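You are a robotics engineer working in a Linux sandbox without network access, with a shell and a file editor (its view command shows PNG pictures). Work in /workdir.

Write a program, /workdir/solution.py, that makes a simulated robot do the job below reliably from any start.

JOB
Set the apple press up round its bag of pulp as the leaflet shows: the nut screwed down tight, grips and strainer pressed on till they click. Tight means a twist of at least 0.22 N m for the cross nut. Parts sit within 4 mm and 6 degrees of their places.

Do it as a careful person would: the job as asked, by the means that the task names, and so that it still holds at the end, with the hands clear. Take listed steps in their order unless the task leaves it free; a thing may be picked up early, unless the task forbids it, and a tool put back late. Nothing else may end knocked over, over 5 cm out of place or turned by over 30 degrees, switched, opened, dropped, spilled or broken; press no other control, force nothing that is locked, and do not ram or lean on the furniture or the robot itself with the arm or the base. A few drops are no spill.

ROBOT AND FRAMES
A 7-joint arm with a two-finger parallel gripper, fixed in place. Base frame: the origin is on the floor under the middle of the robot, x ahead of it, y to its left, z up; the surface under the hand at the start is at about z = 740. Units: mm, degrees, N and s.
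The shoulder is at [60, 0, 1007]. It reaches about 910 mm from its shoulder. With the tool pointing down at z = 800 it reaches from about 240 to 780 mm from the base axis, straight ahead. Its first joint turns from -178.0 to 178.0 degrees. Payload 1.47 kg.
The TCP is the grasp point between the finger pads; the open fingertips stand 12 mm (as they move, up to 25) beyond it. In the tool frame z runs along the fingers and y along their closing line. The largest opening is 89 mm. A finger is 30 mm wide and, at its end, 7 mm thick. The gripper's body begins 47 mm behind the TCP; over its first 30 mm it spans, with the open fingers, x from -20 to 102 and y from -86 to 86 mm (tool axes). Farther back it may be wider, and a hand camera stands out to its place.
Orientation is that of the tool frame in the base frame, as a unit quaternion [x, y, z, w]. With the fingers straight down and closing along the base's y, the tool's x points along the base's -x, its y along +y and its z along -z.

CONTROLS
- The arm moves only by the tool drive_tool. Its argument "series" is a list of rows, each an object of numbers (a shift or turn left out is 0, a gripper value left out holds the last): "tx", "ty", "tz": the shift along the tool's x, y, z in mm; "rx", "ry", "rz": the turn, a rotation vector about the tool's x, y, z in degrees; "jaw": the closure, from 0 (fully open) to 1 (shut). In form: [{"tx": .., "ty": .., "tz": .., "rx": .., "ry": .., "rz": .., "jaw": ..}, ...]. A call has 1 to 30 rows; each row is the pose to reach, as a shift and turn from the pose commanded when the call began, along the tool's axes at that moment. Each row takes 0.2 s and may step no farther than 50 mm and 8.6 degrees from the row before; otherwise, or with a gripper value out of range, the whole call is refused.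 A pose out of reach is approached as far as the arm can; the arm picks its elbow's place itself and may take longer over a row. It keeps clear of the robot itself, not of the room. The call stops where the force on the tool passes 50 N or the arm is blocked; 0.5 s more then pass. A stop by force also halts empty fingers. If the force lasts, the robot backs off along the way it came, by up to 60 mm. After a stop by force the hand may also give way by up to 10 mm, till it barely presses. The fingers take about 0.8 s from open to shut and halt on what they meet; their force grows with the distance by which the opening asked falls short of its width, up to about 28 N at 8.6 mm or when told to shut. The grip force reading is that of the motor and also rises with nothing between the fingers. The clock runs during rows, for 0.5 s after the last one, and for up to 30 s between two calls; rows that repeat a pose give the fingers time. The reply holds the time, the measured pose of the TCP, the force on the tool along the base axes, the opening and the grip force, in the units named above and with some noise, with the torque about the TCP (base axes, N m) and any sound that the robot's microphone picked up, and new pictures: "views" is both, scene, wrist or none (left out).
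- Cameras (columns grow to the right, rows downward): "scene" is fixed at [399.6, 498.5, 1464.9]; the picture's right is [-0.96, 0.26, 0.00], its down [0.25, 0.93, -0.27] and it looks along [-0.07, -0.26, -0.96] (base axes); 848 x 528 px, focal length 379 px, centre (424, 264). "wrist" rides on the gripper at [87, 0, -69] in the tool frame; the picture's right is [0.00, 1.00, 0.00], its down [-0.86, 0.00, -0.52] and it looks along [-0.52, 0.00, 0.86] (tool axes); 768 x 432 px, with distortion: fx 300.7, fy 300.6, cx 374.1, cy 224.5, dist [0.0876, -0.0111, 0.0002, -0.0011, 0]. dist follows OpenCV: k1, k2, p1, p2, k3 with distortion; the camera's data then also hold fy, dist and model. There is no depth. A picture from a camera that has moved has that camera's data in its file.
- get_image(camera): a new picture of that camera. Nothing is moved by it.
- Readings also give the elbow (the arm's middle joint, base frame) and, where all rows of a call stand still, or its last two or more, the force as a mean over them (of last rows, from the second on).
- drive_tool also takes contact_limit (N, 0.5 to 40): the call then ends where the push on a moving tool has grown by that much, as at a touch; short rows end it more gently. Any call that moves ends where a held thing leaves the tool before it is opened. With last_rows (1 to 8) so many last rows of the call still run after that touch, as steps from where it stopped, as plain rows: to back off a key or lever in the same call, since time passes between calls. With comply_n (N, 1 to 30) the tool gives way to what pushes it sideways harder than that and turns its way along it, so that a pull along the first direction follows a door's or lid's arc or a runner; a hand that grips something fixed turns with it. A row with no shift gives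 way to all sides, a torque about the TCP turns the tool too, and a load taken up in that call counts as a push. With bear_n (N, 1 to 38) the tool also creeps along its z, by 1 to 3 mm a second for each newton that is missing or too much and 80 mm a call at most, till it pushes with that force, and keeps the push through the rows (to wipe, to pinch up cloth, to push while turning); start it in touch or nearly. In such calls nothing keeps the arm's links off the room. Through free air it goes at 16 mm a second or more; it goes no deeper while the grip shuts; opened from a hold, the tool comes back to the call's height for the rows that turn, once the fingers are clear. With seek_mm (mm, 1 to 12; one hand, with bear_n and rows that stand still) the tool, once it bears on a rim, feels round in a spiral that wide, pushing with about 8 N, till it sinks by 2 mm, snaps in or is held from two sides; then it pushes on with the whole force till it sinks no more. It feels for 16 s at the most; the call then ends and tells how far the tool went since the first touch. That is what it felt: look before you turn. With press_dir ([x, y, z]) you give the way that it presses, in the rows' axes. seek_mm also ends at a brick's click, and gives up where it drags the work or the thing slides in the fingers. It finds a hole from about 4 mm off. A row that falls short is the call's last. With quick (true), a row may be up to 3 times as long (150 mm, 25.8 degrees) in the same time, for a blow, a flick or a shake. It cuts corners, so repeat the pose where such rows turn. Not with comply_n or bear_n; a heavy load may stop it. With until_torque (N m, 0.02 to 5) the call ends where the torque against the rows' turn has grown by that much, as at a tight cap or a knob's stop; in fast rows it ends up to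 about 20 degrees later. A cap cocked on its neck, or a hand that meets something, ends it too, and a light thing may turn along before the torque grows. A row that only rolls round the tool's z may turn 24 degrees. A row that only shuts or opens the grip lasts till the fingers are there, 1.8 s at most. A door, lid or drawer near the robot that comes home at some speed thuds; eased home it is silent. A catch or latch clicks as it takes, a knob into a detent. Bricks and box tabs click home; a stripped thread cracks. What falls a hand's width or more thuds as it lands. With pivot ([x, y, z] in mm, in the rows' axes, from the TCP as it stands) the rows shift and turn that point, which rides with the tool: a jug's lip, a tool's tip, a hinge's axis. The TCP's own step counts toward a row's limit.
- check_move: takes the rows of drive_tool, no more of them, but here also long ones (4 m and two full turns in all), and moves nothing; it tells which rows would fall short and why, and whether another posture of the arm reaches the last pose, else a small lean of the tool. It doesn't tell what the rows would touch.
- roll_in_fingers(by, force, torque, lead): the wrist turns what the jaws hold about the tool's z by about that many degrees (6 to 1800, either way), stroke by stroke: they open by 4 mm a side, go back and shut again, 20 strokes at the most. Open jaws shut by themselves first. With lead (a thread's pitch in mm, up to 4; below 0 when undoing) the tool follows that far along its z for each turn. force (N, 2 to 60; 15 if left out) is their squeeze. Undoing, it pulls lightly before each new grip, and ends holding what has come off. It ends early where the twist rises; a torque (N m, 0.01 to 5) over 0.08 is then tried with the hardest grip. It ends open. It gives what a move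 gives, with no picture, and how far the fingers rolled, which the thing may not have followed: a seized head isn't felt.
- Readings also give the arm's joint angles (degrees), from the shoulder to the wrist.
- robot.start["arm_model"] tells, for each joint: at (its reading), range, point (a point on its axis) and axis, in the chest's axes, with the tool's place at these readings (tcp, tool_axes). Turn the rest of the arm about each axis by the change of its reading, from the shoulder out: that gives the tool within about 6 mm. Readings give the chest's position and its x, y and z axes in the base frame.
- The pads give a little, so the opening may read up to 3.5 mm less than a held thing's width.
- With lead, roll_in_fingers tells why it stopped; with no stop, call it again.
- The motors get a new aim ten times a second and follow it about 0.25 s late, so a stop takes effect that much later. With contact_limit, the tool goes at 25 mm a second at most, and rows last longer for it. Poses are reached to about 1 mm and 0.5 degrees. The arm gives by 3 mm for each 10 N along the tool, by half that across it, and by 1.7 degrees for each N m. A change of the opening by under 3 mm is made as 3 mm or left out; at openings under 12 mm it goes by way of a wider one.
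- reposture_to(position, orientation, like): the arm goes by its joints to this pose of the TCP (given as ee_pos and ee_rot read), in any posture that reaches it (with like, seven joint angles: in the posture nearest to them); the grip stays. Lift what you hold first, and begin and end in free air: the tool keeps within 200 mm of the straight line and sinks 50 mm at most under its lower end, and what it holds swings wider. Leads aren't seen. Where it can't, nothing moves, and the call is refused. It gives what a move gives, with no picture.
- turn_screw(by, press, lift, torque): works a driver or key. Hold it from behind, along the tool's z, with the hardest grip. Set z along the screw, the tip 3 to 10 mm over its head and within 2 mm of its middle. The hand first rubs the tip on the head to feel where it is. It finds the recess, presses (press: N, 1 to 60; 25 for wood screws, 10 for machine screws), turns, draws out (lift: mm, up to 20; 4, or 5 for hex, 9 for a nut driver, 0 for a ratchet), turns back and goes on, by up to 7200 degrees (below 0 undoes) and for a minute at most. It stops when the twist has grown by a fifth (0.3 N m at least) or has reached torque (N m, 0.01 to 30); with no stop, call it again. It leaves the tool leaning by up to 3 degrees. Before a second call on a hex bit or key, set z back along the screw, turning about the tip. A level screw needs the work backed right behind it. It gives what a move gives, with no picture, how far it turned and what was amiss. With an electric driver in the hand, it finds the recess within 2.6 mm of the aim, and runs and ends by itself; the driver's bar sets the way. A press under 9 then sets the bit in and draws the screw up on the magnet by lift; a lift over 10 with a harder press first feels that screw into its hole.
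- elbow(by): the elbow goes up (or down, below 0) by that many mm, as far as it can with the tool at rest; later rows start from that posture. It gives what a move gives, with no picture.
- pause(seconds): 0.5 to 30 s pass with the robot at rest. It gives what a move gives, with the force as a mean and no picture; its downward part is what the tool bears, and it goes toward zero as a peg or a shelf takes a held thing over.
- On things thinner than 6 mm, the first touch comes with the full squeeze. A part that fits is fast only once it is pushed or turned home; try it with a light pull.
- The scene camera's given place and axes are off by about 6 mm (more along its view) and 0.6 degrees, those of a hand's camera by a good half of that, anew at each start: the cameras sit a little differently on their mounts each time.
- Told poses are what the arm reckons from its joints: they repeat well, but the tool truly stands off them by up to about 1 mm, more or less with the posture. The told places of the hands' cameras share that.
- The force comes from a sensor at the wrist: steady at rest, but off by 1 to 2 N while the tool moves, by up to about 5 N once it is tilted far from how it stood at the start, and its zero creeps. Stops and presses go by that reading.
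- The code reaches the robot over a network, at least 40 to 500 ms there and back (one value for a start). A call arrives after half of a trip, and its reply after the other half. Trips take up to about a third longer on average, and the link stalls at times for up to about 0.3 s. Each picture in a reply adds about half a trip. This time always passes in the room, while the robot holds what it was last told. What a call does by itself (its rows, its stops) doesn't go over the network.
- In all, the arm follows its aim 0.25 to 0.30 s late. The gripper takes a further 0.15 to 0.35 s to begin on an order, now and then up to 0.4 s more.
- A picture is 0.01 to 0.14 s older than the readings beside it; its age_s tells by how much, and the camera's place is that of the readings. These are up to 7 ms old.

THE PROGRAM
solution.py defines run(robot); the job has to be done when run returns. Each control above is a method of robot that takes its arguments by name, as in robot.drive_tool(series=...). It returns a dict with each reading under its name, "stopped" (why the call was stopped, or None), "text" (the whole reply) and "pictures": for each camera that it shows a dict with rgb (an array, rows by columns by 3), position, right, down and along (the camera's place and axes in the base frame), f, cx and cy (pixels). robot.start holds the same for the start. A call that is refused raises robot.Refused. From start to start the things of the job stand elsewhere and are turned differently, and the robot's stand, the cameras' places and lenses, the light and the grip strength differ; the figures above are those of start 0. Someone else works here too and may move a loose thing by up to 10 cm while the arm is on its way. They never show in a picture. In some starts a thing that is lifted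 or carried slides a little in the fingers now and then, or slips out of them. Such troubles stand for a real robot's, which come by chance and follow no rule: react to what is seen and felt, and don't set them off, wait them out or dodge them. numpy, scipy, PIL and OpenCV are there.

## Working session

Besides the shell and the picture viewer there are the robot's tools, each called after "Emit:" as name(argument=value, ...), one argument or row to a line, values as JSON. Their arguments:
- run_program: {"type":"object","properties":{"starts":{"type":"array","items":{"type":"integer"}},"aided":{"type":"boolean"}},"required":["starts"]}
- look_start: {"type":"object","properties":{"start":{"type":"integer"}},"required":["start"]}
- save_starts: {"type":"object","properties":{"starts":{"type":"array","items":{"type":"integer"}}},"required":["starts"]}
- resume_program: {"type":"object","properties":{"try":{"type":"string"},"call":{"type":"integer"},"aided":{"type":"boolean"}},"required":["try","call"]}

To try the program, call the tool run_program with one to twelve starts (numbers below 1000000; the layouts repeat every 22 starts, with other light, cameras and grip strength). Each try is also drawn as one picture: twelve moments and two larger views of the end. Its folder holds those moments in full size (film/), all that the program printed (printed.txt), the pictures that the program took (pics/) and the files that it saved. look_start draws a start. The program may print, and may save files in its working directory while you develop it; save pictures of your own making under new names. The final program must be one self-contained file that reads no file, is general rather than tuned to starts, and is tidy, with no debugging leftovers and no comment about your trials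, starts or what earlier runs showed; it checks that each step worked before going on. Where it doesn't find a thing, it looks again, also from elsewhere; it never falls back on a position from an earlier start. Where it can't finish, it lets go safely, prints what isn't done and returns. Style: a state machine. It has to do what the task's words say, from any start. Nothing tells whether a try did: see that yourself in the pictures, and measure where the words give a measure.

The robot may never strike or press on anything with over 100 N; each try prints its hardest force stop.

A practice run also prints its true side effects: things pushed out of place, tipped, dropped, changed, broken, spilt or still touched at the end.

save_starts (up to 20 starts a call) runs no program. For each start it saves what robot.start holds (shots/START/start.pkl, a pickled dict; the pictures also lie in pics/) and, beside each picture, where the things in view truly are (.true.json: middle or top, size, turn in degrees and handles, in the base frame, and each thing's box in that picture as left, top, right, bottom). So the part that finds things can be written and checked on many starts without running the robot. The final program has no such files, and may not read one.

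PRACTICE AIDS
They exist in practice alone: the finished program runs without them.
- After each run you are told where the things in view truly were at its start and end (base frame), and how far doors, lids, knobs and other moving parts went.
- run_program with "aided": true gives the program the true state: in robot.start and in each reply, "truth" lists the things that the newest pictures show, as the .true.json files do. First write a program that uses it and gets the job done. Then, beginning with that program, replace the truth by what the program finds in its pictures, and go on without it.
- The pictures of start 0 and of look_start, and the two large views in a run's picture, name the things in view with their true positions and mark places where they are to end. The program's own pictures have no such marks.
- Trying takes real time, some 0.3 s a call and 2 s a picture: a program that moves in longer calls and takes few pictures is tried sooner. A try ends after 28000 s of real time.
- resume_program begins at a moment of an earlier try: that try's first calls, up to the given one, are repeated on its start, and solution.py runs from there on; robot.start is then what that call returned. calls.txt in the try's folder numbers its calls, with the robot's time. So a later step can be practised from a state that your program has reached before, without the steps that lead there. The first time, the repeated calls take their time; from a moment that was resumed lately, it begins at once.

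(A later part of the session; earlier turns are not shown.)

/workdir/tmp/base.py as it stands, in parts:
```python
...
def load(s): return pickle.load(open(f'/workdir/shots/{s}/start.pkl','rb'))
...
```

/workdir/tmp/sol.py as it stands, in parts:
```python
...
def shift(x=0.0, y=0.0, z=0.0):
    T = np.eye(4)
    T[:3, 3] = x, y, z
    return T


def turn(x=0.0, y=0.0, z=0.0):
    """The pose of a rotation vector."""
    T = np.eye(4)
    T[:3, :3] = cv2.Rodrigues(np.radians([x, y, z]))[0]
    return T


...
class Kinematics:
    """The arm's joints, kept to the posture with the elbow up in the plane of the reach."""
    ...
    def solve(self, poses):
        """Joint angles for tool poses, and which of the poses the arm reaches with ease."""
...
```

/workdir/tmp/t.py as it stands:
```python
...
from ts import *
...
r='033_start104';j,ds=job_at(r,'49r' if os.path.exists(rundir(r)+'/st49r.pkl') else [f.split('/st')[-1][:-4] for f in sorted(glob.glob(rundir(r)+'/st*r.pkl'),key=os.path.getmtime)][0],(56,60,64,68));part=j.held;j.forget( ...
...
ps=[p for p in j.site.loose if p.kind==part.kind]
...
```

```bash
cd /workdir; cat dev/dbg.py dev/gym.py dev/x.py build.sh lg; cat tmp/base.py tmp/ed.py tmp/t.py tmp/ts.py tmp/tp.py tmp/sm.py
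```

```text
# ================= dev only
import pickle, os, time
def _fmt(v):
    if isinstance(v,(float,np.floating)): return '%.2f'%v
    if isinstance(v,np.ndarray): return '['+' '.join('%.1f'%x if np.abs(v).max()>1.001 else '%.2f'%x for x in v.ravel())+']'
    return str(v)
TRUTH=[];LOG=[];SHOTS=[];CALLS=[0]
def _out(s):
    with open('log.txt','a') as f: f.write(s+'\n')
def _log(self,*v): _out('   '+' '.join(_fmt(x) for x in v))
Job.log=_log
class Counting:
    def __init__(s,robot): s._r=robot;s.start=robot.start;s.Refused=robot.Refused;s.clock=0
    def __getattr__(s,name):
        if name.startswith('_'): raise AttributeError(name)
        f=getattr(s._r,name)
        def g(**k):
            CALLS[0]+=1
            try: r=f(**k)
            except s.Refused as e: _out(f'      REFUSED {name} {e}');raise
            s.clock=r.get('clock',s.clock)
            if r.get('truth') and r.get('pictures'): TRUTH[:]=r['truth']
            for key in r:
                if key not in KNOWN and not key.startswith('stopped') and r[key]: _out(f'      {name}.{key}: {str(r[key])[:300]}')
            if r.get('stopped') and 'contact_limit' not in k: _out(f'      STOP {name}: '+r['stopped'])
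            return r
        return g
KNOWN={'stops so far','the tool went since the first touch',"joints allow a turn about the tool's z of",'mean force','stopped','text','taken','truth','pictures','clock','ee_pos','ee_rot','wrist_force','torque','width','grasp_force','joint angles','elbow','chest position','chest axes'}
def _state(job):
    ids={id(v):k for k,v in SHAPES.items()}
    d={k:v for k,v in job.__dict__.items() if k not in('robot','arm','planner','steps','survey')}
    return dict(d=d,left=len(job.steps),camera=job.arm.camera,aim=job.arm.aim,calls=CALLS[0])
class _P(pickle.Pickler):
    def persistent_id(s,o):
        if isinstance(o,Shape):
            for k,v in SHAPES.items():
                if v is o: return k
            if o is FEET: return 'feet'
        if isinstance(o,type) and o.__name__ in globals() and o.__module__==__name__: return 'class:'+o.__name__
class _Dummy:
    survey=plan=carry=None
class _U(pickle.Unpickler):
    def find_class(s,m,n): return _Dummy if m=='__main__' else super().find_class(m,n)
    def persistent_load(s,k): return globals()[k[6:]] if k.startswith('class:') else FEET if k=='feet' else SHAPES[k]
def _dump(o,name):
    with open(name,'wb') as f: _P(f,2).dump(o)
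def _load(name): return _U(open(name,'rb')).load()
def _wrap_state(name):
    f=getattr(Job,name)
    def g(self):
        _out(f'{name} #{CALLS[0]} t{self.robot.clock:.0f} w{time.time()-T0:.0f}'+(f' ODD {self.arm.joints}' if abs(self.arm.joints[2])>15 else ''))
        if name in SAVE_AT and self.site:
            _dump(_state(self),f'st{CALLS[0]}.pkl' if name!='recover' else f'st{CALLS[0]}r.pkl')
            if STOP(self,name): return None
        try: return f(self)
        except Trouble as e: _out(f'   TROUBLE {e}');raise
        except Exception as e:
            import traceback;_out('   TROUBLE CRASH '+traceback.format_exc());raise
    setattr(Job,name,g)
_look=Arm.look
def _look2(self):
    p=_look(self);j=JOB[0]
    if 1:
        _dump(dict(truth=list(TRUTH),told=p.told,mount=p.camera.mount,tool=self.pose,opening=self.opening,focal=p.focal,centre=p.centre,lens=p.lens,
               rgb=cv2.imencode('.png',p.rgb.astype(np.uint8))[1],site=j.site,held=j.held,hold=j.hold,move=j.move,drift=j.drift),f'look{CALLS[0]}.pkl')
    _out(f'      look {CALLS[0]}')
    return p
Arm.look=_look2
JOB=[None];T0=time.time();SAVE_AT=('plan','spin','lower','press_home','finish','carry','start_thread','recover')
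STOP=lambda job,name:False
RESUME=None;EXTRA=None
def run(robot):
    if 'wrist' not in robot.start.get('pictures',{}): robot.start['pictures']=robot.get_image(camera='wrist')['pictures']
    job=JOB[0]=Job(Counting(robot))
    for n in STATES:
        if hasattr(Job,n): _wrap_state(n)
    if RESUME:
        s=_load(RESUME[0]);s['d'].pop('survey',0);job.__dict__.update(s['d']);job.steps=list(LEAFLET[len(LEAFLET)-s['left']:]);job.arm.camera=s['camera'];job.arm.aim=s['aim'];CALLS[0]=s['calls']
        if not hasattr(job.site,'spindle'): job.site.spindle=Thing('spindle',job.site.press.pose)
        job.planner=Planner(job.site,job.arm.kinematics);job.survey=getattr(job,RESUME[1])
    job.run()
    if EXTRA: EXTRA(job)
STATES='survey plan search approach grasp drag tip lift carry line_up lower release inspect recover finish start_thread spin tighten press_home give_up set_aside put_back check_all'.split()


# ================= drop gym (dev only)
KN={'half plate':'half plate','press block':'block','thrust plate':'thrust plate','blue juice dish':'dish','green basket half':'green half','red basket half':'red half','basket pin':'pin','cross nut':'nut','outlet strainer':'strainer','yellow grip':'grip'}
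G=dict(rng=None,done={},kind=None,seen={})
_carry=Job.carry
def _carry2(self):
    arm=self.arm;i=len(LEAFLET)-len(self.steps)
    if G['rng'] is None: G['rng']=np.random.default_rng(int(abs(self.site.press.pose[:2,3]).sum()*1000))
    rng=G['rng']
    if self.move.purpose==FIT and G['done'].get(i,0)<DROPS.get(i,0):
        G['done'][i]=G['done'].get(i,0)+1;self.tries=0;self.shunned=[]
        goal=self.tool_for(self.move.route[0]);f=rng.uniform(-0.15,1.05).__float__();f=min(max(f,0),1)
        a,b=arm.joints_to(goal);mid=arm.kinematics.forward(a+f*(b-a))[0][0]
        hang=max(-(np.vstack([finger_shape(0).corners,HAND.corners,apply(self.hold,self.held.shape.corners)])@p[2,:3]).min() for p in (arm.aim,mid,goal))
        mid[2,3]=max(BENCH_Z+SPINDLE_Z,self.site.top)+60+hang
        mid=arm.ascent(shift(z=-60)@mid,mid[2,3],self.is_clear)[-1]
        self.travel(mid)
        arm.move(arm.aim@turn(*rng.normal(0,6,3)))
        arm.drive([arm.aim]*3,self.move.width+14)
        arm.set_opening(0);G['kind']=self.held.kind
        _out(f'   INJECT {self.held.kind} f={f:.2f} at {_fmt((arm.pose@self.hold)[:3,3])}')
        raise Trouble('it left the fingers')
    return _carry(self)
Job.carry=_carry2
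_search=Job.search
def _search2(self):
    old=list(self.site.loose);G['seen']={}
    r=_search(self)
    for t in self.site.loose:
        if t not in old:
            c=[x for x in G['seen'].values() if KN.get(x['name'])==t.kind];x=min(c,key=lambda x:length(t.centre-x['centre']),default=None)
            _out(f'   ADOPT {t.kind} {_fmt(t.centre)} up {_fmt(t.pose[2,:3])} tilt {np.degrees(np.arccos(np.clip(t.pose[2,2],-1,1))):.0f}'+(f" TRUE {x['centre']} tilt {x['tilt']} z {x['foot_top_z']}" if x else ' NO TRUTH'))
    for x in G['seen'].values():
        k=KN.get(x['name'])
        if k and min([length(t.centre-x['centre']) for t in self.site.loose+self.site.fitted if t.kind==k]+[999])>22: _out(f"   UNKNOWN {k} {x['centre']} tilt {x['tilt']} z {x['foot_top_z']}")
    return r
Job.search=_search2
_look3=Arm.look
def _look4(self):
    p=_look3(self)
    for x in TRUTH: G['seen'][x['name'],*np.round(np.array(x['centre'])/10)]=x
    return p
Arm.look=_look4
_next=Planner.next_move
def _next2(self,parts,routes,shun):
    i=len(LEAFLET)-len(JOB[0].steps)
    if i in DRAGS and G['done'].get(i,0)>=DROPS.get(i,0) and ('drag',i) not in G:
        G['drag',i]=1;m=self.dragging(parts[0])
        if m: return m
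    return _next(self,parts,routes,shun)
Planner.next_move=_next2
STOP=lambda job,name: name=='plan' and len(LEAFLET)-len(job.steps)>=LAST
Job.TRIES=9
DROPS={1:1,2:1,3:1,4:1,5:2};DRAGS=(5,);LAST=6
#!/bin/sh
cd /workdir; cat src/[a-z]_*.py "$@" > solution.py; python3 -m py_compile solution.py && wc -l solution.py
#!/bin/sh
# lg RUN FROM TO : log lines between two call numbers
awk -v a=$2 -v b=$3 '/^[a-z_]+ #/{n=substr($2,2)+0; if(n>=a&&n<=b) printf "\n%s %s:", $1, $2; next} n>=a&&n<=b{sub(/^ +/,""); gsub(/; the commanded.*/,""); printf " | %s", $0}' runs/$1/log.txt | grep -v ':$' | cut -c1-${4:-700}
import sys,pickle,glob,os,json,time
_src=''.join(open(f).read() for f in sorted(glob.glob('/workdir/src/[a-z]_*.py')))
with open(f'/workdir/tmp/sol{os.getpid()}.tmp','w') as _f: _f.write(_src)
os.replace(f'/workdir/tmp/sol{os.getpid()}.tmp','/workdir/tmp/sol.py')
sys.path.insert(0,'/workdir/tmp')
from sol import *
def load(s): return pickle.load(open(f'/workdir/shots/{s}/start.pkl','rb'))
KN={'half plate':'half plate','press block':'block','thrust plate':'thrust plate','blue juice dish':'dish','green basket half':'green half','red basket half':'red half','basket pin':'pin','cross nut':'nut','outlet strainer':'strainer','yellow grip':'grip'}
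def truth_pose(t):
    k=KN[t['name']];c=np.array(t['centre']);y=t['yaw'];S=SHAPES[k]
    if k.endswith(' half') or k=='half plate': R=turn(z=y+90)
    elif k=='dish': R=turn(z=y+90)
    elif k=='nut' and t['tilt']>45: R=turn(z=y)@turn(x=90)
    elif k=='grip' and t['tilt']>45: R=turn(z=y)@turn(y=90)
    else: R=turn(z=y)
    return k,shift(*c)@R@shift(*-S.middle)
def truths(s):
    out=[]
    for c in('scene','wrist'):
        for t in json.load(open(f'/workdir/shots/{s}/pics/000_{c}.true.json'))['things']:
            if not any(t['centre']==o['centre'] for o in out): out.append(t)
    return [truth_pose(t) for t in out]
def true_press(s):
    T=dict((k,T) for k,T in truths(s))['strainer'];y=round(bearing(T[:3,0])+90)
    return shift(T[0,3],T[1,3],740)@turn(z=y)@shift(90,-435)
def toolof(d):
    T=shift(*d['ee_pos']);T[:3,:3]=Rotation.from_quat(d['ee_rot']).as_matrix();return T
import sol
class _Dummy:
    survey=plan=carry=None
class _U(pickle.Unpickler):
    def find_class(s,m,n): return _Dummy if m=='__main__' else super().find_class(m,n)
    def persistent_load(s,k): return getattr(sol,k[6:],_Dummy) if k.startswith('class:') else FEET if k=='feet' else SHAPES[k]
def rundir(r): return glob.glob(f'/workdir/runs/{r}*')[0]
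def look(r,n):
    d=_U(open(f'{rundir(r)}/look{n}.pkl','rb')).load();cam=Camera();cam.mount=d['mount'];T=d['told']
    d['pic']=Picture(dict(rgb=cv2.imdecode(d['rgb'],1),right=T[:3,0],down=T[:3,1],along=T[:3,2],position=T[:3,3],f=d['focal'][0],fy=d['focal'][1],cx=d['centre'][0],cy=d['centre'][1],dist=d['lens']),cam);d['pic'].fingers=[(finger_shape(d['opening']),d['tool'])]
    return d
def looks(r): return sorted(int(f.split('look')[-1][:-4]) for f in glob.glob(f'{rundir(r)}/look*.pkl'))
def state(r,n): return _U(open(f'{rundir(r)}/st{n}.pkl','rb')).load()
def draw(pic,things,scale=1,extra=()):
    im=cv2.resize(pic.rgb.astype(np.uint8),None,fx=scale,fy=scale,interpolation=cv2.INTER_CUBIC)
    for k,t in enumerate(things):
        e=Edges(pic,*t,[o for o in things if o is not t])
        for p in e.pixels: cv2.circle(im,tuple(((p+.5)*scale-.5).round().astype(int)),1 if scale>1.5 else 0,(255,0,255),-1)
    for sh,T in extra:
        for p in pic.project(apply(T,sh.points)):
            if pic.holds(p): cv2.circle(im,tuple(((p+.5)*scale-.5).round().astype(int)),1,(0,255,255),-1)
    return im
def save(im,name='a'): cv2.imwrite(f'/workdir/tmp/{name}.png',im[...,::-1])
np.set_printoptions(suppress=True,precision=2,linewidth=160)
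def true_site(s):
    ref=pickle.load(open('/workdir/tmp/site19.pkl','rb'));P=true_press(s);K=Kinematics(load(s))
    site=Site.__new__(Site);site.press=Thing('press',P);site.fitted=[];site.spindle=Thing('spindle',P);site.low,site.high=ref.low,ref.high
    site.fixtures=[(sh,P) for sh,_ in ref.fixtures];site.bounds=[(sh,P) for sh,_ in ref.bounds[:-1]]+[(ref.bounds[-1][0],shift(*K.shoulder))]
    site.loose=[Thing(k,T) for k,T in truths(s)]+[Thing('rack',P@shift(-35,435))]
    return site,K
def runpics(r,cam):
    out=[]
    for f in sorted(glob.glob(f'{rundir(r)}/pics/*wrist.png')):
        if not os.path.exists(f[:-3]+'json'): continue
        d=json.load(open(f[:-3]+'json'));d['rgb']=cv2.imread(f)[...,::-1];out.append((os.path.basename(f),d))
        if len(out)>12: break
    return out
def edit(p,*pairs):
    p='/workdir/'+p;s=open(p).read()
    for a,b in zip(pairs[::2],pairs[1::2]):
        assert s.count(a)==1,(p,a,s.count(a))
        s=s.replace(a,b)
    open(p,'w').write(s)
def between(p,a,b,new):
    p='/workdir/'+p;s=open(p).read();i=s.index(a);j=s.index(b,i+1) if b else len(s)
    open(p,'w').write(s[:i]+new+s[j:])
import resource
from ts import *
mem('import')
import cProfile,pstats
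r='033_start104';j,ds=job_at(r,'49r' if os.path.exists(rundir(r)+'/st49r.pkl') else [f.split('/st')[-1][:-4] for f in sorted(glob.glob(rundir(r)+'/st*r.pkl'),key=os.path.getmtime)][0],(56,60,64,68));part=j.held;j.forget(part);j.held=None
mem('loaded')
p=cProfile.Profile();p.enable();j.look_round(np.array([596.,208,760]));p.disable();mem('hunt')
pstats.Stats(p).sort_stats('cumtime').print_stats(22)
ps=[p for p in j.site.loose if p.kind==part.kind]
p=cProfile.Profile();p.enable();m=j.planner.next_move(ps,j.step.routes(j.frame),[]);p.disable();mem('plan')
pstats.Stats(p).sort_stats('cumtime').print_stats(16)
from base import *
import re
class FakeArm:
    def __init__(s,K): s.kinematics=K
def job_at(r,n,ns):
    s=state(r,n);j=Job.__new__(Job);j.__dict__.update(s['d']);j.steps=list(LEAFLET[len(LEAFLET)-s['left']:])
    K=Kinematics(load(int(r.split('start')[1])%22));j.arm=FakeArm(K);j.planner=Planner(j.site,K)
    ds=[look(r,k) for k in ns];j.views_of=lambda *a:[d['pic'] for d in ds];j.sweep=j.views_of
    j.log=lambda *v:print('  ',*v,flush=True);return j,ds
if __name__=='__main__':
  for r in sys.argv[1:]:
    L=open(rundir(r)+'/log.txt').read().split('\n');i=[k for k,l in enumerate(L) if l.startswith('search #')][0]
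    n=re.search(r'#(\d+)',[l for l in L[:i] if l.startswith('recover')][-1]).group(1);ns=[]
    for x in L[i+1:]:
        if x.startswith('      look'): ns.append(int(x.split()[1]))
        elif not x.startswith('      '): break
    j,ds=job_at(r,n+'r',ns);part=j.held;part.pose=state(r,n+'r')['aim']@j.hold;j.forget(part);j.held=None
    tr=[t for d in ds for t in d['truth'] if KN.get(t['name'])==part.kind]
    print(r,ns,'drop at',part.centre,'true',tr and (tr[-1]['centre'],tr[-1]['tilt'],tr[-1]['foot_top_z'],'in',len(tr)),flush=True)
    further=j.look_round(part.centre)
    if further: j.look_round(further[0])
    ps=[p for p in j.site.loose if p.kind==part.kind]
    if ps:
        from tq import sim
        print('   R %.0f'%length((ps[0].centre-j.arm.kinematics.shoulder)[:2]),apply(inverse(j.site.press.pose),ps[0].centre),sim(j.site,j.arm.kinematics,j.step,ps[0],4),flush=True)
from base import *
rng=np.random.default_rng(0)
for s in map(int,sys.argv[3:]):
    site,K=true_site(s);pl=Planner(site,K);out=f'== {s} '
    while site.missing('grip'):
        t=Thing('grip',site.press.pose@shift(rng.uniform(-270,100),rng.uniform(-500,560))@turn(z=rng.uniform(0,360))@RESTS['grip'][0])
        if length((t.centre-K.shoulder)[:2])<830 and all(gap(t,o)>15 for o in site.things()) and length((t.centre-site.press.centre)[:2])>190: site.loose.append(t)
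    if site.missing('nut'): site.loose.append(Thing('nut',site.press.pose@shift(-200,300)))
    for i,st in enumerate(LEAFLET[:int(sys.argv[2])]):
        if 'NONE' in out: break
        t0=time.time();frame=st.frame(site.assembly)
        if i<int(sys.argv[1]):
            p=[p for p in site.loose if p.kind==st.kind][0];p.pose=frame@st.place;p.seat=st.place;site.loose.remove(p);site.fitted.append(p);continue
        out+='|'+st.kind[:2]
        for hop in range(4):
            parts=[p for p in site.loose if p.kind==st.kind]
            m=pl.next_move(parts,st.routes(frame),[])
            if m is None:
                out+=' NONE'+str([(apply(inverse(site.press.pose),p.centre)[:2].round().tolist(),round(length((p.centre-K.shoulder)[:2])),round(wrap(bearing(p.pose[:3,2 if p.kind=='grip' else 0])-bearing(p.centre-K.shoulder)))) for p in parts]);break
            a,b=m.part.pose@m.tool,m.route[-1]@m.tool;qa,qb=K.solve([a,b])[0]
            f=lambda T:np.copysign(np.degrees(np.arccos(min(1,-T[2,2]))),T[2,0])
            out+=f' {m.purpose[0]}{getattr(m,"cost",0):.0f}'+(f'({f(a):.0f},{f(b):.0f})' if abs(f(a))>25 and i<13 else '')
            tl=length(as_vector(inverse(m.pick)@m.tool)[3:])
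            if tl>1: out+=f'<TILT{tl:.0f} r{length((m.part.centre-K.shoulder)[:2]):.0f}>'
            m.part.pose=m.route[-1]
            if m.purpose==FIT:
                m.part.pose=m.part.pose@shift(z=-st.proud)
                m.part.seat=st.seat_of(m.part,frame);site.loose.remove(m.part);site.fitted.append(m.part);break
        if time.time()-t0>15: out+=f' t{time.time()-t0:.0f}'
    print(out,flush=True)
import glob,re,sys,collections
# summary of a batch: attempts per kind, troubles, drops
att=collections.defaultdict(list)
for f in sorted(glob.glob(f'/workdir/runs/{sys.argv[1]}*/log.txt')):
    kind=None;st=None;n=0;ev=[];last=None
    for l in open(f):
        m=re.match(r'   plan (.*?) (fit it|shift it|tip it|let it)',l)
        if m:
            kind=m.group(1)
            if m.group(2)!='fit it' and not(kind=='nut' and m.group(2)=='tip it'): ev.append(f'#{n} {kind} {m.group(2)}')
        m=re.match(r'([a-z_]+) #(\d+)',l)
        if m:
            if st=='lower' and last is not None: att[kind].append(last+1)
            st,n=m.group(1),int(m.group(2));last=None
        m=re.match(r'   lowered (\d+)',l)
        if m: last=int(m.group(1))
        if 'TROUBLE' in l: ev.append(f'#{n} {kind} {st}: '+l.strip()[8:])
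        if 'left the tool' in l: ev.append(f'#{n} {kind} DROP')
        if 'passed its limit' in l: ev.append(f'#{n} {kind} {st} FORCE')
        if 'searched' in l and '[]' not in l: ev.append(f'#{n} {l.strip()}')
        m=re.match(r'   nut back (\S+)',l)
        if m and abs(float(m.group(1)))>1.5: ev.append(f'#{n} nut back {m.group(1)}')
        m=re.match(r'   hold (\S+) (\S+) \[(.*)\]',l)
        if m:
            v=[float(x) for x in m.group(3).split()]
            if st!='lower' and (max(abs(v[0]),abs(v[2]))>3 or abs(v[4])>4 or abs(v[3])>2.5 or float(m.group(1))<.5): ev.append(f'#{n} {kind} hold {m.group(1)} {v}')
        m=re.match(r'   (placed|seen) (\S+)',l)
        if m and float(m.group(2))<.55: ev.append(f'#{n} {kind} {l.strip()}')
    print(f.split('/')[3],st,n);[print('     ',e) for e in ev]
for k,v in att.items(): print(k,dict(sorted(collections.Counter(v).items())))
```

```bash
cd /workdir; cat tmp/dr.py; cat tmp/rt.py; ls runs | tr '\n' ' '; ls runs/032_start90* | head -30 | tr '\n' ' '
```

```text
import sys,glob,re,os
# list drops
for pre in sys.argv[1:]:
  for d in sorted(glob.glob(f'/workdir/runs/{pre}*')):
    if not os.path.exists(d+'/log.txt'): continue
    L=open(d+'/log.txt').read().split('\n');st='';plan='';n=0
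    for i,l in enumerate(L):
        m=re.match(r'([a-z_]+) #(\d+)',l)
        if m: st,n=m.group(1),int(m.group(2))
        if l.startswith('   plan '): plan=l
        if 'TROUBLE it left' in l:
            k=re.match(r'\s+plan (.*?) (fit it|shift it|tip|let it)',plan);p0=re.search(r'\[.*?\]',plan).group(0)
            nx=[x for x in L[i:i+400] if x.startswith('   plan ') or x.startswith('   searched')][:2]
            nx=' '.join(re.sub(r'(\]) \[.*',r'\1',x.strip()) for x in nx)
            print(os.path.basename(d)[:3],os.path.basename(d)[9:],n,st,k.group(1),k.group(2),p0,'->',nx.replace('searched []','')[:110])
import glob,re,sys,collections,numpy as np
R=collections.defaultdict(list)
for f in sorted(sum((glob.glob(f'/workdir/runs/{a}*/log.txt') for a in sys.argv[1:]),[])):
    kind=None
    for l in open(f):
        m=re.match(r'   plan (.*?) (fit it|shift it|tip it|let it)',l)
        if m: kind=m.group(1)
        m=re.match(r'   (placed|seen|hold) (\S+)',l)
        if m: R[m.group(1),kind].append(float(m.group(2)))
for k in sorted(R): print(k,len(R[k]),np.sort(R[k])[:4],np.percentile(R[k],[10,50,90]).round(2))
018_start0 018_start10 018_start11 018_start2 018_start3 018_start5 018_start7 018_start9 019_start7 020_start7 022_start0 023_start44 023_start49 023_start51 023_start54 024_start54 025_start54 026_start66 026_start67 026_start68 026_start69 026_start70 026_start71 026_start72 026_start73 026_start74 026_start75 026_start76 026_start77 027_start67 027_start73 027_start78 027_start79 027_start80 027_start81 027_start82 027_start83 027_start84 027_start85 027_start86 027_start87 028_start0 029_start86 030_start86 031_start7 032_start101 032_start73 032_start78 032_start79 032_start86 032_start88 032_start89 032_start90 032_start91 032_start92 032_start93 032_start94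 033_start102 033_start103 033_start104 033_start105 033_start106 033_start107 033_start108 033_start109 033_start110 033_start111 033_start112 033_start113 034_start102 034_start103 034_start104 034_start105 034_start106 034_start107 034_start108 034_start109 034_start110 034_start111 034_start112 034_start113 calls.txt film film.png log.txt look10.pkl look100.pkl look104.pkl look111.pkl look115.pkl look123.pkl look127.pkl look13.pkl look134.pkl look138.pkl look146.pkl look150.pkl look159.pkl look16.pkl look163.pkl look171.pkl look175.pkl look184.pkl look188.pkl look19.pkl look195.pkl look199.pkl look203.pkl look209.pkl look213.pkl look221.pkl 
```

```bash
cd /workdir; cat src/c_pictures.py
```

```text
# ---------------------------------------------------------------- pictures

# Each colour is a stretch of (log red/green, log blue/green), taken from the bench's own, and a spread.
HUES = [(BENCH, (0.0, 0.0), (0.02, 0.02), 0.04), (WOOD, (0.33, -0.16), (0.47, -0.34), 0.065),
        (RED, (0.75, 0.12), (1.9, 0.0), 0.12), (GREEN, (-0.32, -0.26), (-0.75, -0.48), 0.08),
        (YELLOW, (0.22, -0.58), (0.5, -1.6), 0.11), (BLUE, (0.02, 0.42), (-0.55, 0.75), 0.08),
        (WHITE, (0.12, 0.21), (0.19, 0.07), 0.045), (CLOTH, (0.23, -0.03), (0.255, -0.09), 0.025)]
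FINGERS_IN_VIEW = (0.0, 38.0, 104.0)


class Camera:
    """What is learnt of a camera: how it truly sits against its told pose, and how the bench looks in it."""

    def __init__(self):
        self.mount = np.eye(4)
        self.bench = np.array([-0.15, -0.17, 4.95])

    def colours(self, rgb):
        """Each pixel's colour class."""
        logs = np.log(cv2.GaussianBlur(rgb, (0, 0), 0.7) + 8)
        tone = np.dstack([logs[..., 0] - logs[..., 1], logs[..., 2] - logs[..., 1], logs[..., 1]])
        red, blue = tone[..., 0], tone[..., 1]
        greenish = (np.abs(red + blue + 0.34) < 0.13) & (np.abs(red - blue) < 0.25) & (tone[..., 2] > 4.0)
        if greenish.mean() > 0.06:
            self.bench = np.median(tone[greenish], axis=0)
        tone -= self.bench.astype(np.float32)
        misfits = []
        for _, one, other, spread in HUES:
            span, off = np.float32(np.subtract(other, one)), tone[..., :2] - np.float32(one)
            misfits.append(length(off - np.clip(off @ span / (span @ span), 0, 1)[..., None] * span) / spread)
        colours = np.array([hue[0] for hue in HUES], np.uint8)[np.argmin(misfits, axis=0)]
        colours[(colours == WHITE) & (tone[..., 2] < -0.2)] = DARK
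        colours[(rgb[..., 0] > 245) & (tone[..., 1] < -0.1) & (colours != YELLOW)] = WOOD
        return colours


class Picture:
    def __init__(self, data, camera):
        self.rgb = np.asarray(data["rgb"], np.float32)
        self.camera, self.fingers = camera, []
        self.colours = camera.colours(self.rgb)
        self.told = shift(*data["position"])
        self.told[:3, :3] = Rotation.from_matrix(np.c_[data["right"], data["down"], data["along"]]).as_matrix()
        self.focal = np.array([data["f"], data.get("fy", data["f"])])
        self.centre = np.array([data["cx"], data["cy"]])
        self.lens = np.array(data.get("dist", np.zeros(5)), float)
        self.size = np.array(self.rgb.shape[1::-1])
        self.masks = {}

    @property
    def pose(self):
        return self.told @ self.camera.mount

    def mask(self, colours):
        """1 where the picture has one of the colours; steel may look white or dark."""
        key = frozenset(colours) | ({WHITE, DARK} if STEEL in colours else set())
        if key not in self.masks:
            self.masks[key] = cv2.GaussianBlur(np.isin(self.colours, list(key)).astype(np.float32), (0, 0), 0.7)
        return self.masks[key]

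    def project(self, points):
        """Where points of the base frame show; far outside the picture for those that can't."""
        local = apply(inverse(self.pose), points)
        depth = np.maximum(local[..., 2], 1.0)
        x, y = local[..., 0] / depth, local[..., 1] / depth
        k1, k2, p1, p2, k3 = self.lens
        r2 = np.minimum(x * x + y * y, 4.0)
        grow, near = 1 + r2 * (k1 + r2 * (k2 + r2 * k3)), r2 < 4.0
        bent = np.stack([x * grow + near * (2 * p1 * x * y + p2 * (r2 + 2 * x * x)),
                         y * grow + near * (p1 * (r2 + 2 * y * y) + 2 * p2 * x * y)], -1)
        return np.where(local[..., 2:] > 1.0, bent * self.focal + self.centre, -1e4)

    def holds(self, pixels, margin=2):
        return ((pixels >= margin) & (pixels <= self.size - 1 - margin)).all(-1)

    def on_level(self, pixels, z):
        """The points at height z that show at these pixels."""
        matrix = np.array([[self.focal[0], 0, self.centre[0]], [0, self.focal[1], self.centre[1]], [0, 0, 1]])
        flat = cv2.undistortPoints(np.asarray(pixels, float).reshape(-1, 1, 2), matrix, self.lens)
        rays, eye = level(flat.reshape(-1, 2), 1) @ self.pose[:3, :3].T, self.pose[:3, 3]
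        return eye + rays * ((z - eye[2]) / np.minimum(rays[:, 2], -1e-3))[:, None]

    def uncovered(self, things):
        """1 where none of the things, each (shape, pose), nor the fingers cover the picture."""
        free = np.ones(self.rgb.shape[:2], np.uint8)
        for shape, pose in [*things, *self.fingers]:
            for corners, _ in shape.solids:
                pixels = self.project(apply(pose, corners))
                pixels = pixels[self.holds(pixels, -900)]
                if len(pixels) > 2:
                    cv2.fillConvexPoly(free, cv2.convexHull(pixels.round().astype(np.int32)), 0)
        return cv2.erode(free, np.ones((5, 5), np.uint8)).astype(np.float32)


def sample(image, pixels):
    """The image's values at a two-dimensional array of pixel places."""
    if not pixels.size:
        return np.zeros(pixels.shape[:2] + image.shape[2:])
    return cv2.remap(image, np.ascontiguousarray(pixels, np.float32), None, cv2.INTER_LINEAR)


def first_met(things, eye, points):
    """For the rays from the eye through the points: the share of the way at which each first meets one of the
    things, each (shape, pose), and the colour that it meets.  Rays that meet none go on to the bench."""
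    share, colours = np.full(len(points), np.inf), np.full(len(points), BENCH)
    for shape, pose in things:
        back = inverse(pose)
        origin, targets = apply(back, eye), apply(back, points)
        near = np.flatnonzero(length(np.cross(unit(targets - origin), shape.middle - origin)) < shape.radius)
        if len(near):
            met, colour = shape.first_hit(origin, targets[near])
            nearer = met < share[near]
            share[near[nearer]], colours[near[nearer]] = met[nearer], colour[nearer]
    return share, colours


class Edges:
    """The edges of a shape that a picture can show past other things, each (shape, pose)."""

    def __init__(self, picture, shape, pose, others=()):
        self.picture, eye = picture, picture.pose[:3, 3]
        local_eye = apply(inverse(pose), eye)
        facing = np.einsum("nkj,nj->nk", shape.normals, unit(local_eye - shape.points))
        outline = (facing.min(1) <= 0) & (facing.max(1) > 0)
        index = np.flatnonzero(outline | shape.sharp & (facing.min(1) > 0.2))
        index = index[picture.holds(picture.project(apply(pose, shape.points[index])), 4)]
        outward = np.cross(shape.tangents[index], shape.points[index] - local_eye)
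        outward = unit(outward * np.sign((outward * shape.normals[index].sum(1)).sum(1) + 1e-9)[:, None])
        beside = outline[index] * 2.5 * length(shape.points[index] - local_eye) / picture.focal[0]
        lifted = shape.points[index] + 0.3 * unit(shape.normals[index].sum(1)) + outward * beside[:, None]
        share, behind = first_met([(shape, pose), *picture.fingers, *others], eye, apply(pose, lifted))
        seen = share >= 1
        index = index[seen]
        self.points, self.colours = shape.points[index], shape.colours[index]
        self.pixels = picture.project(apply(pose, self.points))
        along = unit(picture.project(apply(pose, self.points + 0.5 * shape.tangents[index])) - self.pixels)
        self.normals = along[:, ::-1] * [1, -1]
        moved = picture.project(apply(pose, self.points + 0.5 * outward[seen])) - self.pixels
        self.normals[(self.normals * moved).sum(1) < 0] *= -1
        self.outline = outline[index]
        self.standing_out = self.outline & np.isin(self.colours, shape.palette) & ~np.isin(behind[seen], shape.palette)
        self.palette = shape.palette

    def profiles(self, image, offsets):
        """The image along each normal, smoothed a little along the edge."""
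        line = self.pixels[:, None] + self.normals[:, None] * offsets[None, :, None]
        side = (self.normals[:, ::-1] * [1, -1])[:, None]
        return sum(sample(image, line + k * side) for k in (-1, 0, 1)) / 3

    def by_colour(self, reach):
        """How far along each normal the shape's colours end, and where that is found."""
        offsets = np.arange(-reach - 2.0, reach + 2.01)
        values = self.profiles(self.picture.mask(self.palette), offsets)
        off, found = best_peaks(values[:, :-2] - values[:, 2:], offsets[1:-1], reach, 0.3)
        return off, found & self.standing_out

    def by_contrast(self, reach):
        """How far along each normal the picture has an edge, and where one is found."""
        offsets = np.arange(-reach - 1.0, reach + 1.01, 0.5)
        values = self.profiles(self.picture.rgb, offsets)
        return best_peaks(length(values[:, 3:] - values[:, :-3]), (offsets[3:] + offsets[:-3]) / 2, reach, 12.0)

    def outline_marks(self):
        """Per outline point: 1 if the shape's colour is inside it and not outside, else less."""
        inside, outside = self.profiles(self.picture.mask(self.palette), np.array([-2.0, 2.5]))[self.standing_out].T
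        return inside * (1 - outside)


def best_peaks(strength, offsets, reach, floor):
    """Per row, the offset of the peak that is strongest for its distance, and whether there is one."""
    middle = strength[:, 1:-1]
    peak = (middle >= strength[:, :-2]) & (middle > strength[:, 2:]) & (middle > floor)
    merit = peak * np.sqrt(np.abs(middle)) * np.exp(-(offsets[1:-1] / reach) ** 2)
    k, rows = merit.argmax(1) + 1, np.arange(len(strength))
    before, at, after = strength[rows, k - 1], strength[rows, k], strength[rows, k + 1]
    fine = 0.5 * (after - before) / np.maximum(2 * at - before - after, 1e-6)
    return offsets[k] + np.clip(fine, -0.5, 0.5) * (offsets[1] - offsets[0]), peak.any(1)


COARSE = ((Edges.by_colour, 12), (Edges.by_colour, 7), (Edges.by_colour, 4))
WIDE = ((Edges.by_contrast, 6), (Edges.by_contrast, 4))
FINE = ((Edges.by_contrast, 3), (Edges.by_contrast, 2), (Edges.by_contrast, 1.5))


def sight_fingers(pictures, tool, opening):
    """Shifts the camera's mount till the open fingers, dark in all the pictures, show where they are.
    The tool's pose is that of the last picture."""
    picture, grey = pictures[-1], np.median([picture.rgb.mean(2) for picture in pictures], axis=0).astype(np.float32)
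    rows = np.array([np.r_[point + [0, opening / 2, 0], outward] for a, b, outward in FINGER_OUTLINE
                     for point in np.linspace(a, b, 3 + int(length(np.subtract(a, b)) / 1.5))])
    rows = np.r_[rows, rows * [1, -1, 1, 1, -1, 1]]
    points, outward = apply(tool, rows[:, :3]), rows[:, 3:] @ tool[:3, :3].T
    for step, count in ((1.0, 8), (0.4, 4), (0.1, 5), (0.03, 4)):
        steps = step * np.arange(-count, count + 1)
        shifts = box(steps, steps, 2 * steps)
        moved, across = points - (shifts @ picture.pose[:3, :3].T)[:, None], max(step, 0.4) * outward
        contrast = sample(grey, picture.project(moved + across)) - sample(grey, picture.project(moved - across))
        picture.camera.mount = picture.camera.mount @ shift(*shifts[np.sqrt(np.maximum(contrast, 0) + 2).sum(1).argmax()])


def fit(things, pictures, spread, frame, rounds, others=(), camera=None):
    """The rigid motion that lays the things' edges on those in the pictures.  It is sought in the given frame,
    with the spreads as its likely size.  With a camera, the turn of its mount about the fingers is fitted too."""
    spread = np.r_[spread, (0.3, 0.3, 0.3) if camera else ()]
    free, x = np.flatnonzero(spread), np.zeros(len(spread))
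    mount = camera.mount if camera else None

    def motion(values):
        if camera:
            camera.mount = mount @ about(FINGERS_IN_VIEW, turn(*values[6:]))
        return frame @ nudge(values) @ inverse(frame)

    def misses(values):
        moved = motion(values)
        return np.concatenate([((picture.project(apply(moved, points)) - targets) * normals).sum(1)
                               for picture, points, targets, normals in pairs])

    for search, reach in rounds:
        pairs, moved = [], motion(x)
        placed = [(shape, moved @ pose) for shape, pose in things]
        for picture, (k, (shape, pose)) in itertools.product(pictures, enumerate(things)):
            edges = Edges(picture, *placed[k], [*placed[:k], *placed[k + 1:], *others])
            off, found = search(edges, reach)
            targets = edges.pixels + edges.normals * off[:, None]
            pairs.append((picture, apply(pose, edges.points[found]), targets[found], edges.normals[found]))
        if sum(len(pair[1]) for pair in pairs) < 10:
            break
        miss = misses(x)
        slopes = np.array([(misses(x + 0.01 * np.eye(len(x))[k]) - miss) / 0.01 for k in free]).T
        step, prior = np.zeros(len(free)), 1 / spread[free] ** 2
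        for scale in (0.6, 0.4, 0.3, 0.25, 0.25):
            weight = 0.3 / (1 + ((miss + slopes @ step) / (scale * reach)) ** 2)
            step = -np.linalg.solve(slopes.T @ (slopes * weight[:, None]) + np.diag(prior),
                                    slopes.T @ (weight * miss) + prior * x[free])
        x[free] += step
    return motion(x)


def centre_of(shape, pose):
    return apply(pose, shape.middle)


def refine(shape, pose, pictures, spread, rounds, others=()):
    """The pose fitted to the pictures; the spreads are along and about the base's axes."""
    return fit([(shape, pose)], pictures, spread, shift(*centre_of(shape, pose)), rounds, others) @ pose


def best_of(shape, pose, motions, costs, picture, others):
    """The pose after that one of many small motions which lays most of the shape's edges on contrasts, for its cost."""
    edges, poses = Edges(picture, shape, pose, others), np.array(motions) @ pose
    if not len(edges.points):
        return pose
    pixels, smooth = picture.project(np.array([apply(one, edges.points) for one in poses])), cv2.GaussianBlur(picture.rgb, (0, 0), 0.6)
    contrast = length(sample(smooth, pixels + 1.2 * edges.normals) - sample(smooth, pixels - 1.2 * edges.normals))
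    return poses[(np.sqrt(np.minimum(contrast / 30, 1)).mean(1) - costs).argmax()]


def likeness(shape, pose, pictures, others=()):
    """The share of the shape's outline that the pictures' colours bear out."""
    marks = np.concatenate([Edges(picture, shape, pose, others).outline_marks() for picture in pictures])
    return marks.sum() / (len(marks) + 4)


def edge_marks(shape, pose, pictures, others=()):
    """Per visible edge point of the shape: 1 if it lies on an edge in its picture, else less."""
    matches = [Edges(picture, shape, pose, others).by_contrast(2) for picture in pictures]
    return np.concatenate([[], *(found * np.exp(-(off / 1.2) ** 2) for off, found in matches)])


def support(shape, pose, pictures, others=()):
    """The share of the shape's visible edges that lie on an edge in the pictures."""
    marks = edge_marks(shape, pose, pictures, others)
    return marks.sum() / (len(marks) + 4)


def best_refined(shape, guesses, pictures, spread, rounds, others):
    """The support and pose of that guess which the pictures' edges bear out best once it is fitted to them."""
    poses = [refine(shape, guess, pictures, spread, rounds, others) for guess in guesses]
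    return max(((support(shape, pose, pictures, others), pose) for pose in poses), key=lambda pair: pair[0])
```

```bash
cd /workdir; grep -h "left the tool" runs/0[123]*/log.txt | cut -c1-330 | head -8; python3 tmp/dr.py 018 02 030 031 032 | cut -c1-170; head -c 1500 runs/032_start90/calls.txt
```

```text
      STOP reposture_to: the held thing left the tool; the commanded pose is now the measured one
      STOP reposture_to: the held thing left the tool; the commanded pose is now the measured one
      STOP drive_tool: stopped in row 4: the held thing left the tool; the commanded pose is now the measured one
      STOP drive_tool: stopped in row 7: the held thing left the tool; the commanded pose is now the measured one
      STOP drive_tool: stopped in row 8: the held thing left the tool; the commanded pose is now the measured one
      STOP drive_tool: stopped in row 8: the held thing left the tool; the commanded pose is now the measured one
      STOP drive_tool: stopped in row 5: the held thing left the tool; the commanded pose is now the measured one
      STOP drive_tool: stopped in row 8: the held thing left the tool; the commanded pose is now the measured one
027 73 192 lift block fit it [574.1 39.5 751.5] ->  plan block fit it 3.65 [760.2 16.4 751.8]
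027 73 264 lift block fit it [483.4 63.2 751.3] ->  plan block fit it 3.55 [424.6 122.3 751.1]
027 78 226 carry block fit it [676.6 -73.0 752.8] ->  plan block fit it 3.74 [508.4 96.6 752.7]
027 79 552 lift thrust plate fit it [690.4 29.5 753.0] ->  plan thrust plate fit it 0.51 [690.2 30.3 752.9]
027 80 565 carry strainer fit it [445.1 433.4 790.6] ->  plan strainer shift it on the bench 0.69 [448.6 324.3 751.9]
027 84 67 lift red half fit it [459.9 173.9 791.9] ->  plan red half fit it 1.57 [470.5 159.3 793.3]
027 86 122 carry pin fit it [553.9 534.2 795.1] ->  plan pin fit it 4.78 [537.6 369.7 746.0]
027 86 303 carry half plate fit it [481.8 -111.1 757.7] ->  plan half plate fit it 2.55 [470.1 -105.9 757.7]
032 73 40 lift green half fit it [373.7 609.4 792.0] ->  plan green half shift it on the bench 3.99 [462.0 601.9 786.3]
032 78 71 carry red half fit it [214.0 525.9 793.1] ->  plan red half shift it on the bench 5.81 [409.3 726.0 786.1]
032 78 216 carry half plate fit it [649.1 165.0 758.0] ->  plan half plate fit it 2.53 [273.5 494.4 758.1]
032 78 242 carry half plate fit it [273.5 494.4 758.1] -> searched [('half plate', 1)] plan half plate fit it 4.80 [673.5 315.4 758.4]
032 78 286 carry half plate fit it [673.5 315.4 758.4] -> searched [('half plate', 2)] searched [('half plate', 1)]
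032 79 106 carry pin fit it [80.8 693.6 795.4] -> searched [('pin', 1)] plan pin fit it 1.94 [119.4 732.4 795.4]
032 86 247 lift block fit it [334.5 -181.2 751.9] ->  plan block fit it 3.62 [341.3 -300.9 751.7]
032 86 523 carry grip fit it [583.0 -269.4 751.6] ->  plan grip fit it 2.93 [486.7 -249.0 751.7]
032 86 588 carry dish fit it [318.8 363.7 761.9] ->  plan dish fit it 6.13 [392.1 159.5 789.5]
032 89 71 carry red half fit it [198.8 532.9 792.2] ->  plan red half fit it 10.45 [181.0 234.4 785.7]
032 90 290 carry block fit it [402.1 -567.5 751.4] ->  plan block fit it 3.52 [327.8 -102.3 751.4]
032 90 358 lift thrust plate fit it [524.3 -460.8 752.3] ->  plan thrust plate fit it 0.58 [523.9 -460.7 752.5]
032 90 501 lift grip fit it [327.9 -551.0 751.2] ->  plan grip fit it 2.95 [270.4 -401.7 751.1]
032 92 151 lift half plate fit it [439.3 -324.5 757.3] ->  plan half plate fit it 3.05 [566.2 -327.9 757.1]
032 92 271 lift block fit it [347.8 -287.8 751.0] ->  plan block fit it 3.78 [364.0 -482.6 750.9]
032 93 216 lift block fit it [337.0 -534.3 752.1] ->  plan block fit it 3.37 [339.2 -538.3 751.7]
032 93 519 lift grip fit it [498.7 -486.8 751.7] ->  plan grip fit it 4.31 [539.7 -503.1 751.5]
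032 94 287 lift block fit it [324.8 -253.4 751.6] ->  plan block fit it 3.58 [348.2 -190.2 751.2]
032 94 363 lift block fit it [328.1 -105.7 751.9] ->  plan block let it topple 7.81 [319.4 -65.9 750.7]
1 0.5 s get_image
2 5.3 s reposture_to
3 6.9 s drive_tool
4 8.2 s drive_tool
5 10.7 s reposture_to
6 12.2 s drive_tool
7 13.6 s drive_tool
8 16.0 s reposture_to
9 17.5 s drive_tool
10 18.8 s drive_tool
11 21.3 s reposture_to
12 22.9 s drive_tool
13 24.2 s drive_tool
14 27.4 s reposture_to
15 29.7 s drive_tool
16 30.9 s drive_tool
17 43.7 s reposture_to
18 46.4 s drive_tool
19 47.7 s drive_tool
20 49.9 s drive_tool
21 52.7 s reposture_to
22 54.4 s drive_tool
23 55.6 s drive_tool
24 57.8 s drive_tool
25 62.0 s reposture_to
26 63.7 s drive_tool
27 64.9 s drive_tool
28 67.0 s drive_tool
29 69.9 s reposture_to
30 71.6 s drive_tool
31 73.0 s drive_tool
32 104.7 s drive_tool
33 109.2 s reposture_to
34 111.7 s drive_tool
35 112.9 s drive_tool
36 115.7 s drive_tool
37 117.2 s drive_tool
38 118.7 s drive_tool
39 121.8 s drive_tool
40 123.6 s drive_tool
41 125.3 s drive_tool
42 128.0 s drive_tool
43 129.3 s drive_tool
44 133.7 s drive_tool
45 136.9 s reposture_to
46 139.4 s drive_tool
47 140.7 s drive_tool
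48 143.8 s drive_tool
49 145.2 s drive_tool
50 146.8 s drive_tool
51 151.4 s drive_tool
52 152.7 s drive_tool
53 155.9 s drive_tool
54 157.3 s drive_tool
55 158.8 s drive_tool
56 160.3 s drive_tool
57 163.2 s drive_tool
58 164.9 s drive_tool
59 167.5 s drive_tool
60 168.8 s drive_tool
61 172.8 s drive_tool
62 177.2 s reposture_to
63 179.7 s drive_tool
64 181.0 s drive_tool
65 184.0 s drive_tool
66 185.5 s drive_tool
67 187.0 s drive_tool
68 190.1 s drive_tool
69 192.0 s drive_tool
70 
```

```bash
cd /workdir/tmp; cat tq.py; cat > t2.py <<'E'
from base import *
import cProfile,pstats
K=Kinematics(load(0));print(K.points,K.axes,K.range,K.at)
rng=np.random.default_rng(0)
P=np.array([shift(*turn(z=rng.uniform(-70,90))[:3,0]*rng.uniform(250,900)+[0,0,rng.uniform(760,1000)])@turn(z=rng.uniform(0,360))@turn(y=180+rng.uniform(0,72))@turn(z=rng.uniform(0,360)) for _ in range(8000)])
p=cProfile.Profile();p.enable();q,ok=K.solve(P);p.disable();pstats.Stats(p).sort_stats('tottime').print_stats(8);print(ok.mean())
pickle.dump((P,q,ok),open('ik.pkl','wb'))
E
OMP_NUM_THREADS=1 python3 t2.py; python3 -c "import numpy,scipy,cv2,sys;print(numpy.__version__,scipy.__version__,cv2.__version__,sys.version)"
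```

```text
from base import *
# planner on all rests at random places:  tq.py seed n kinds...

def at_step(s,i):
    site,K=true_site(s)
    if site.missing('nut'): site.loose.append(Thing('nut',site.press.pose@shift(-200,300)))
    for st in LEAFLET[:i]:
        ps=[p for p in site.loose if p.kind==st.kind]
        if ps: site.loose.remove(ps[0])
        p=Thing(st.kind,st.frame(site.assembly)@st.place);p.seat=st.place;site.fitted.append(p)
    return site,K
def sim(site,K,st,part,n=5):
    pl=Planner(site,K);out='';frame=st.frame(site.assembly)
    for hop in range(n):
        t0=time.time();m=pl.next_move([part],st.routes(frame),[])
        if m is None: return out+' NONE t%.0f'%(time.time()-t0)
        out+=f' {m.purpose[:3]}{getattr(m,"cost",0):.0f}'+(f'(t{time.time()-t0:.0f})' if time.time()-t0>15 else '')
        if m.purpose==FIT: return out
        part.pose=m.route[-1];part.pose=site.settled(part);out+='>%d'%np.argmax([r[2,:3]@part.pose[2,:3] for r in RESTS[part.kind]])
    return out+' LOOP'
if __name__=='__main__':
  rng=np.random.default_rng(int(sys.argv[1]));N=int(sys.argv[2])
  for spec in sys.argv[3:]:
    kind,_,rs=spec.partition(':');kind=kind.replace('_',' ')
    for r in (map(int,rs) if rs else range(len(RESTS[kind]))):
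        for _ in range(N):
            s=int(rng.integers(22));i=rng.choice([k for k,st in enumerate(LEAFLET) if st.kind==kind]);site,K=at_step(s,i)
            site.loose=[p for p in site.loose if p.kind!=kind]
            while 1:
                xy=rng.uniform(site.low+40,site.high-40);t=Thing(kind,site.press.pose@shift(*xy)@turn(z=rng.uniform(0,360))@RESTS[kind][r]);R=length((t.centre-K.shoulder)[:2])
                if R<760 and xy[0]<200 and all(gap(t,o)>3 for o in site.things()) and length(xy)>125: break
            site.loose.append(t);g=min(gap(t,o) for o in site.things(t))
            print(kind,r,'s',s,'step',i,xy.round(),'R%.0f'%R,'gap%.0f'%g,'yaw%.0f'%wrap(bearing((t.pose@inverse(RESTS[kind][r]))[:2,0])-bearing(t.centre-K.shoulder)),sim(site,K,LEAFLET[i],t),flush=True)
[[  59.9    0.1 1007. ]
 [  59.9    0.1 1007. ]
 [  50.9  -10.4 1299.7]
 [  84.6   29.8 1302.1]
 [ 296.   281.7 1425.4]
 [ 296.   281.7 1425.4]
 [ 344.8  339.8 1328.4]] [[ 0.    0.    1.  ]
 [-0.76  0.65  0.  ]
 [-0.03 -0.04  1.  ]
 [-0.77  0.64 -0.  ]
 [ 0.64  0.76  0.14]
 [-0.77  0.64 -0.  ]
 [ 0.   -0.   -1.  ]] [[-175.  175.]
 [-116.  118.]
 [-175.  175.]
 [  -3.  181.]
 [-175.  175.]
 [ -95.  178.]
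 [-175.  175.]] [  49.27   -2.7     0.71   84.9     0.01   97.83 -130.01]
         7386 function calls (7378 primitive calls) in 0.617 seconds

   Ordered by: internal time
   List reduced from 103 to 8 due to restriction <8>

   ncalls  tottime  percall  cumtime  percall filename:lineno(function)
       22    0.266    0.012    0.295    0.013 /workdir/tmp/sol.py:1107(forward)
        1    0.186    0.186    0.617    0.617 /workdir/tmp/sol.py:1121(solve)
      116    0.013    0.000    0.013    0.000 {method 'reduce' of 'numpy.ufunc' objects}


0.649875
2.3.5 1.16.1 4.12.0 3.13.15 (main, Aug  5 2026, 12:25:43) [GCC 15.3.0]
```

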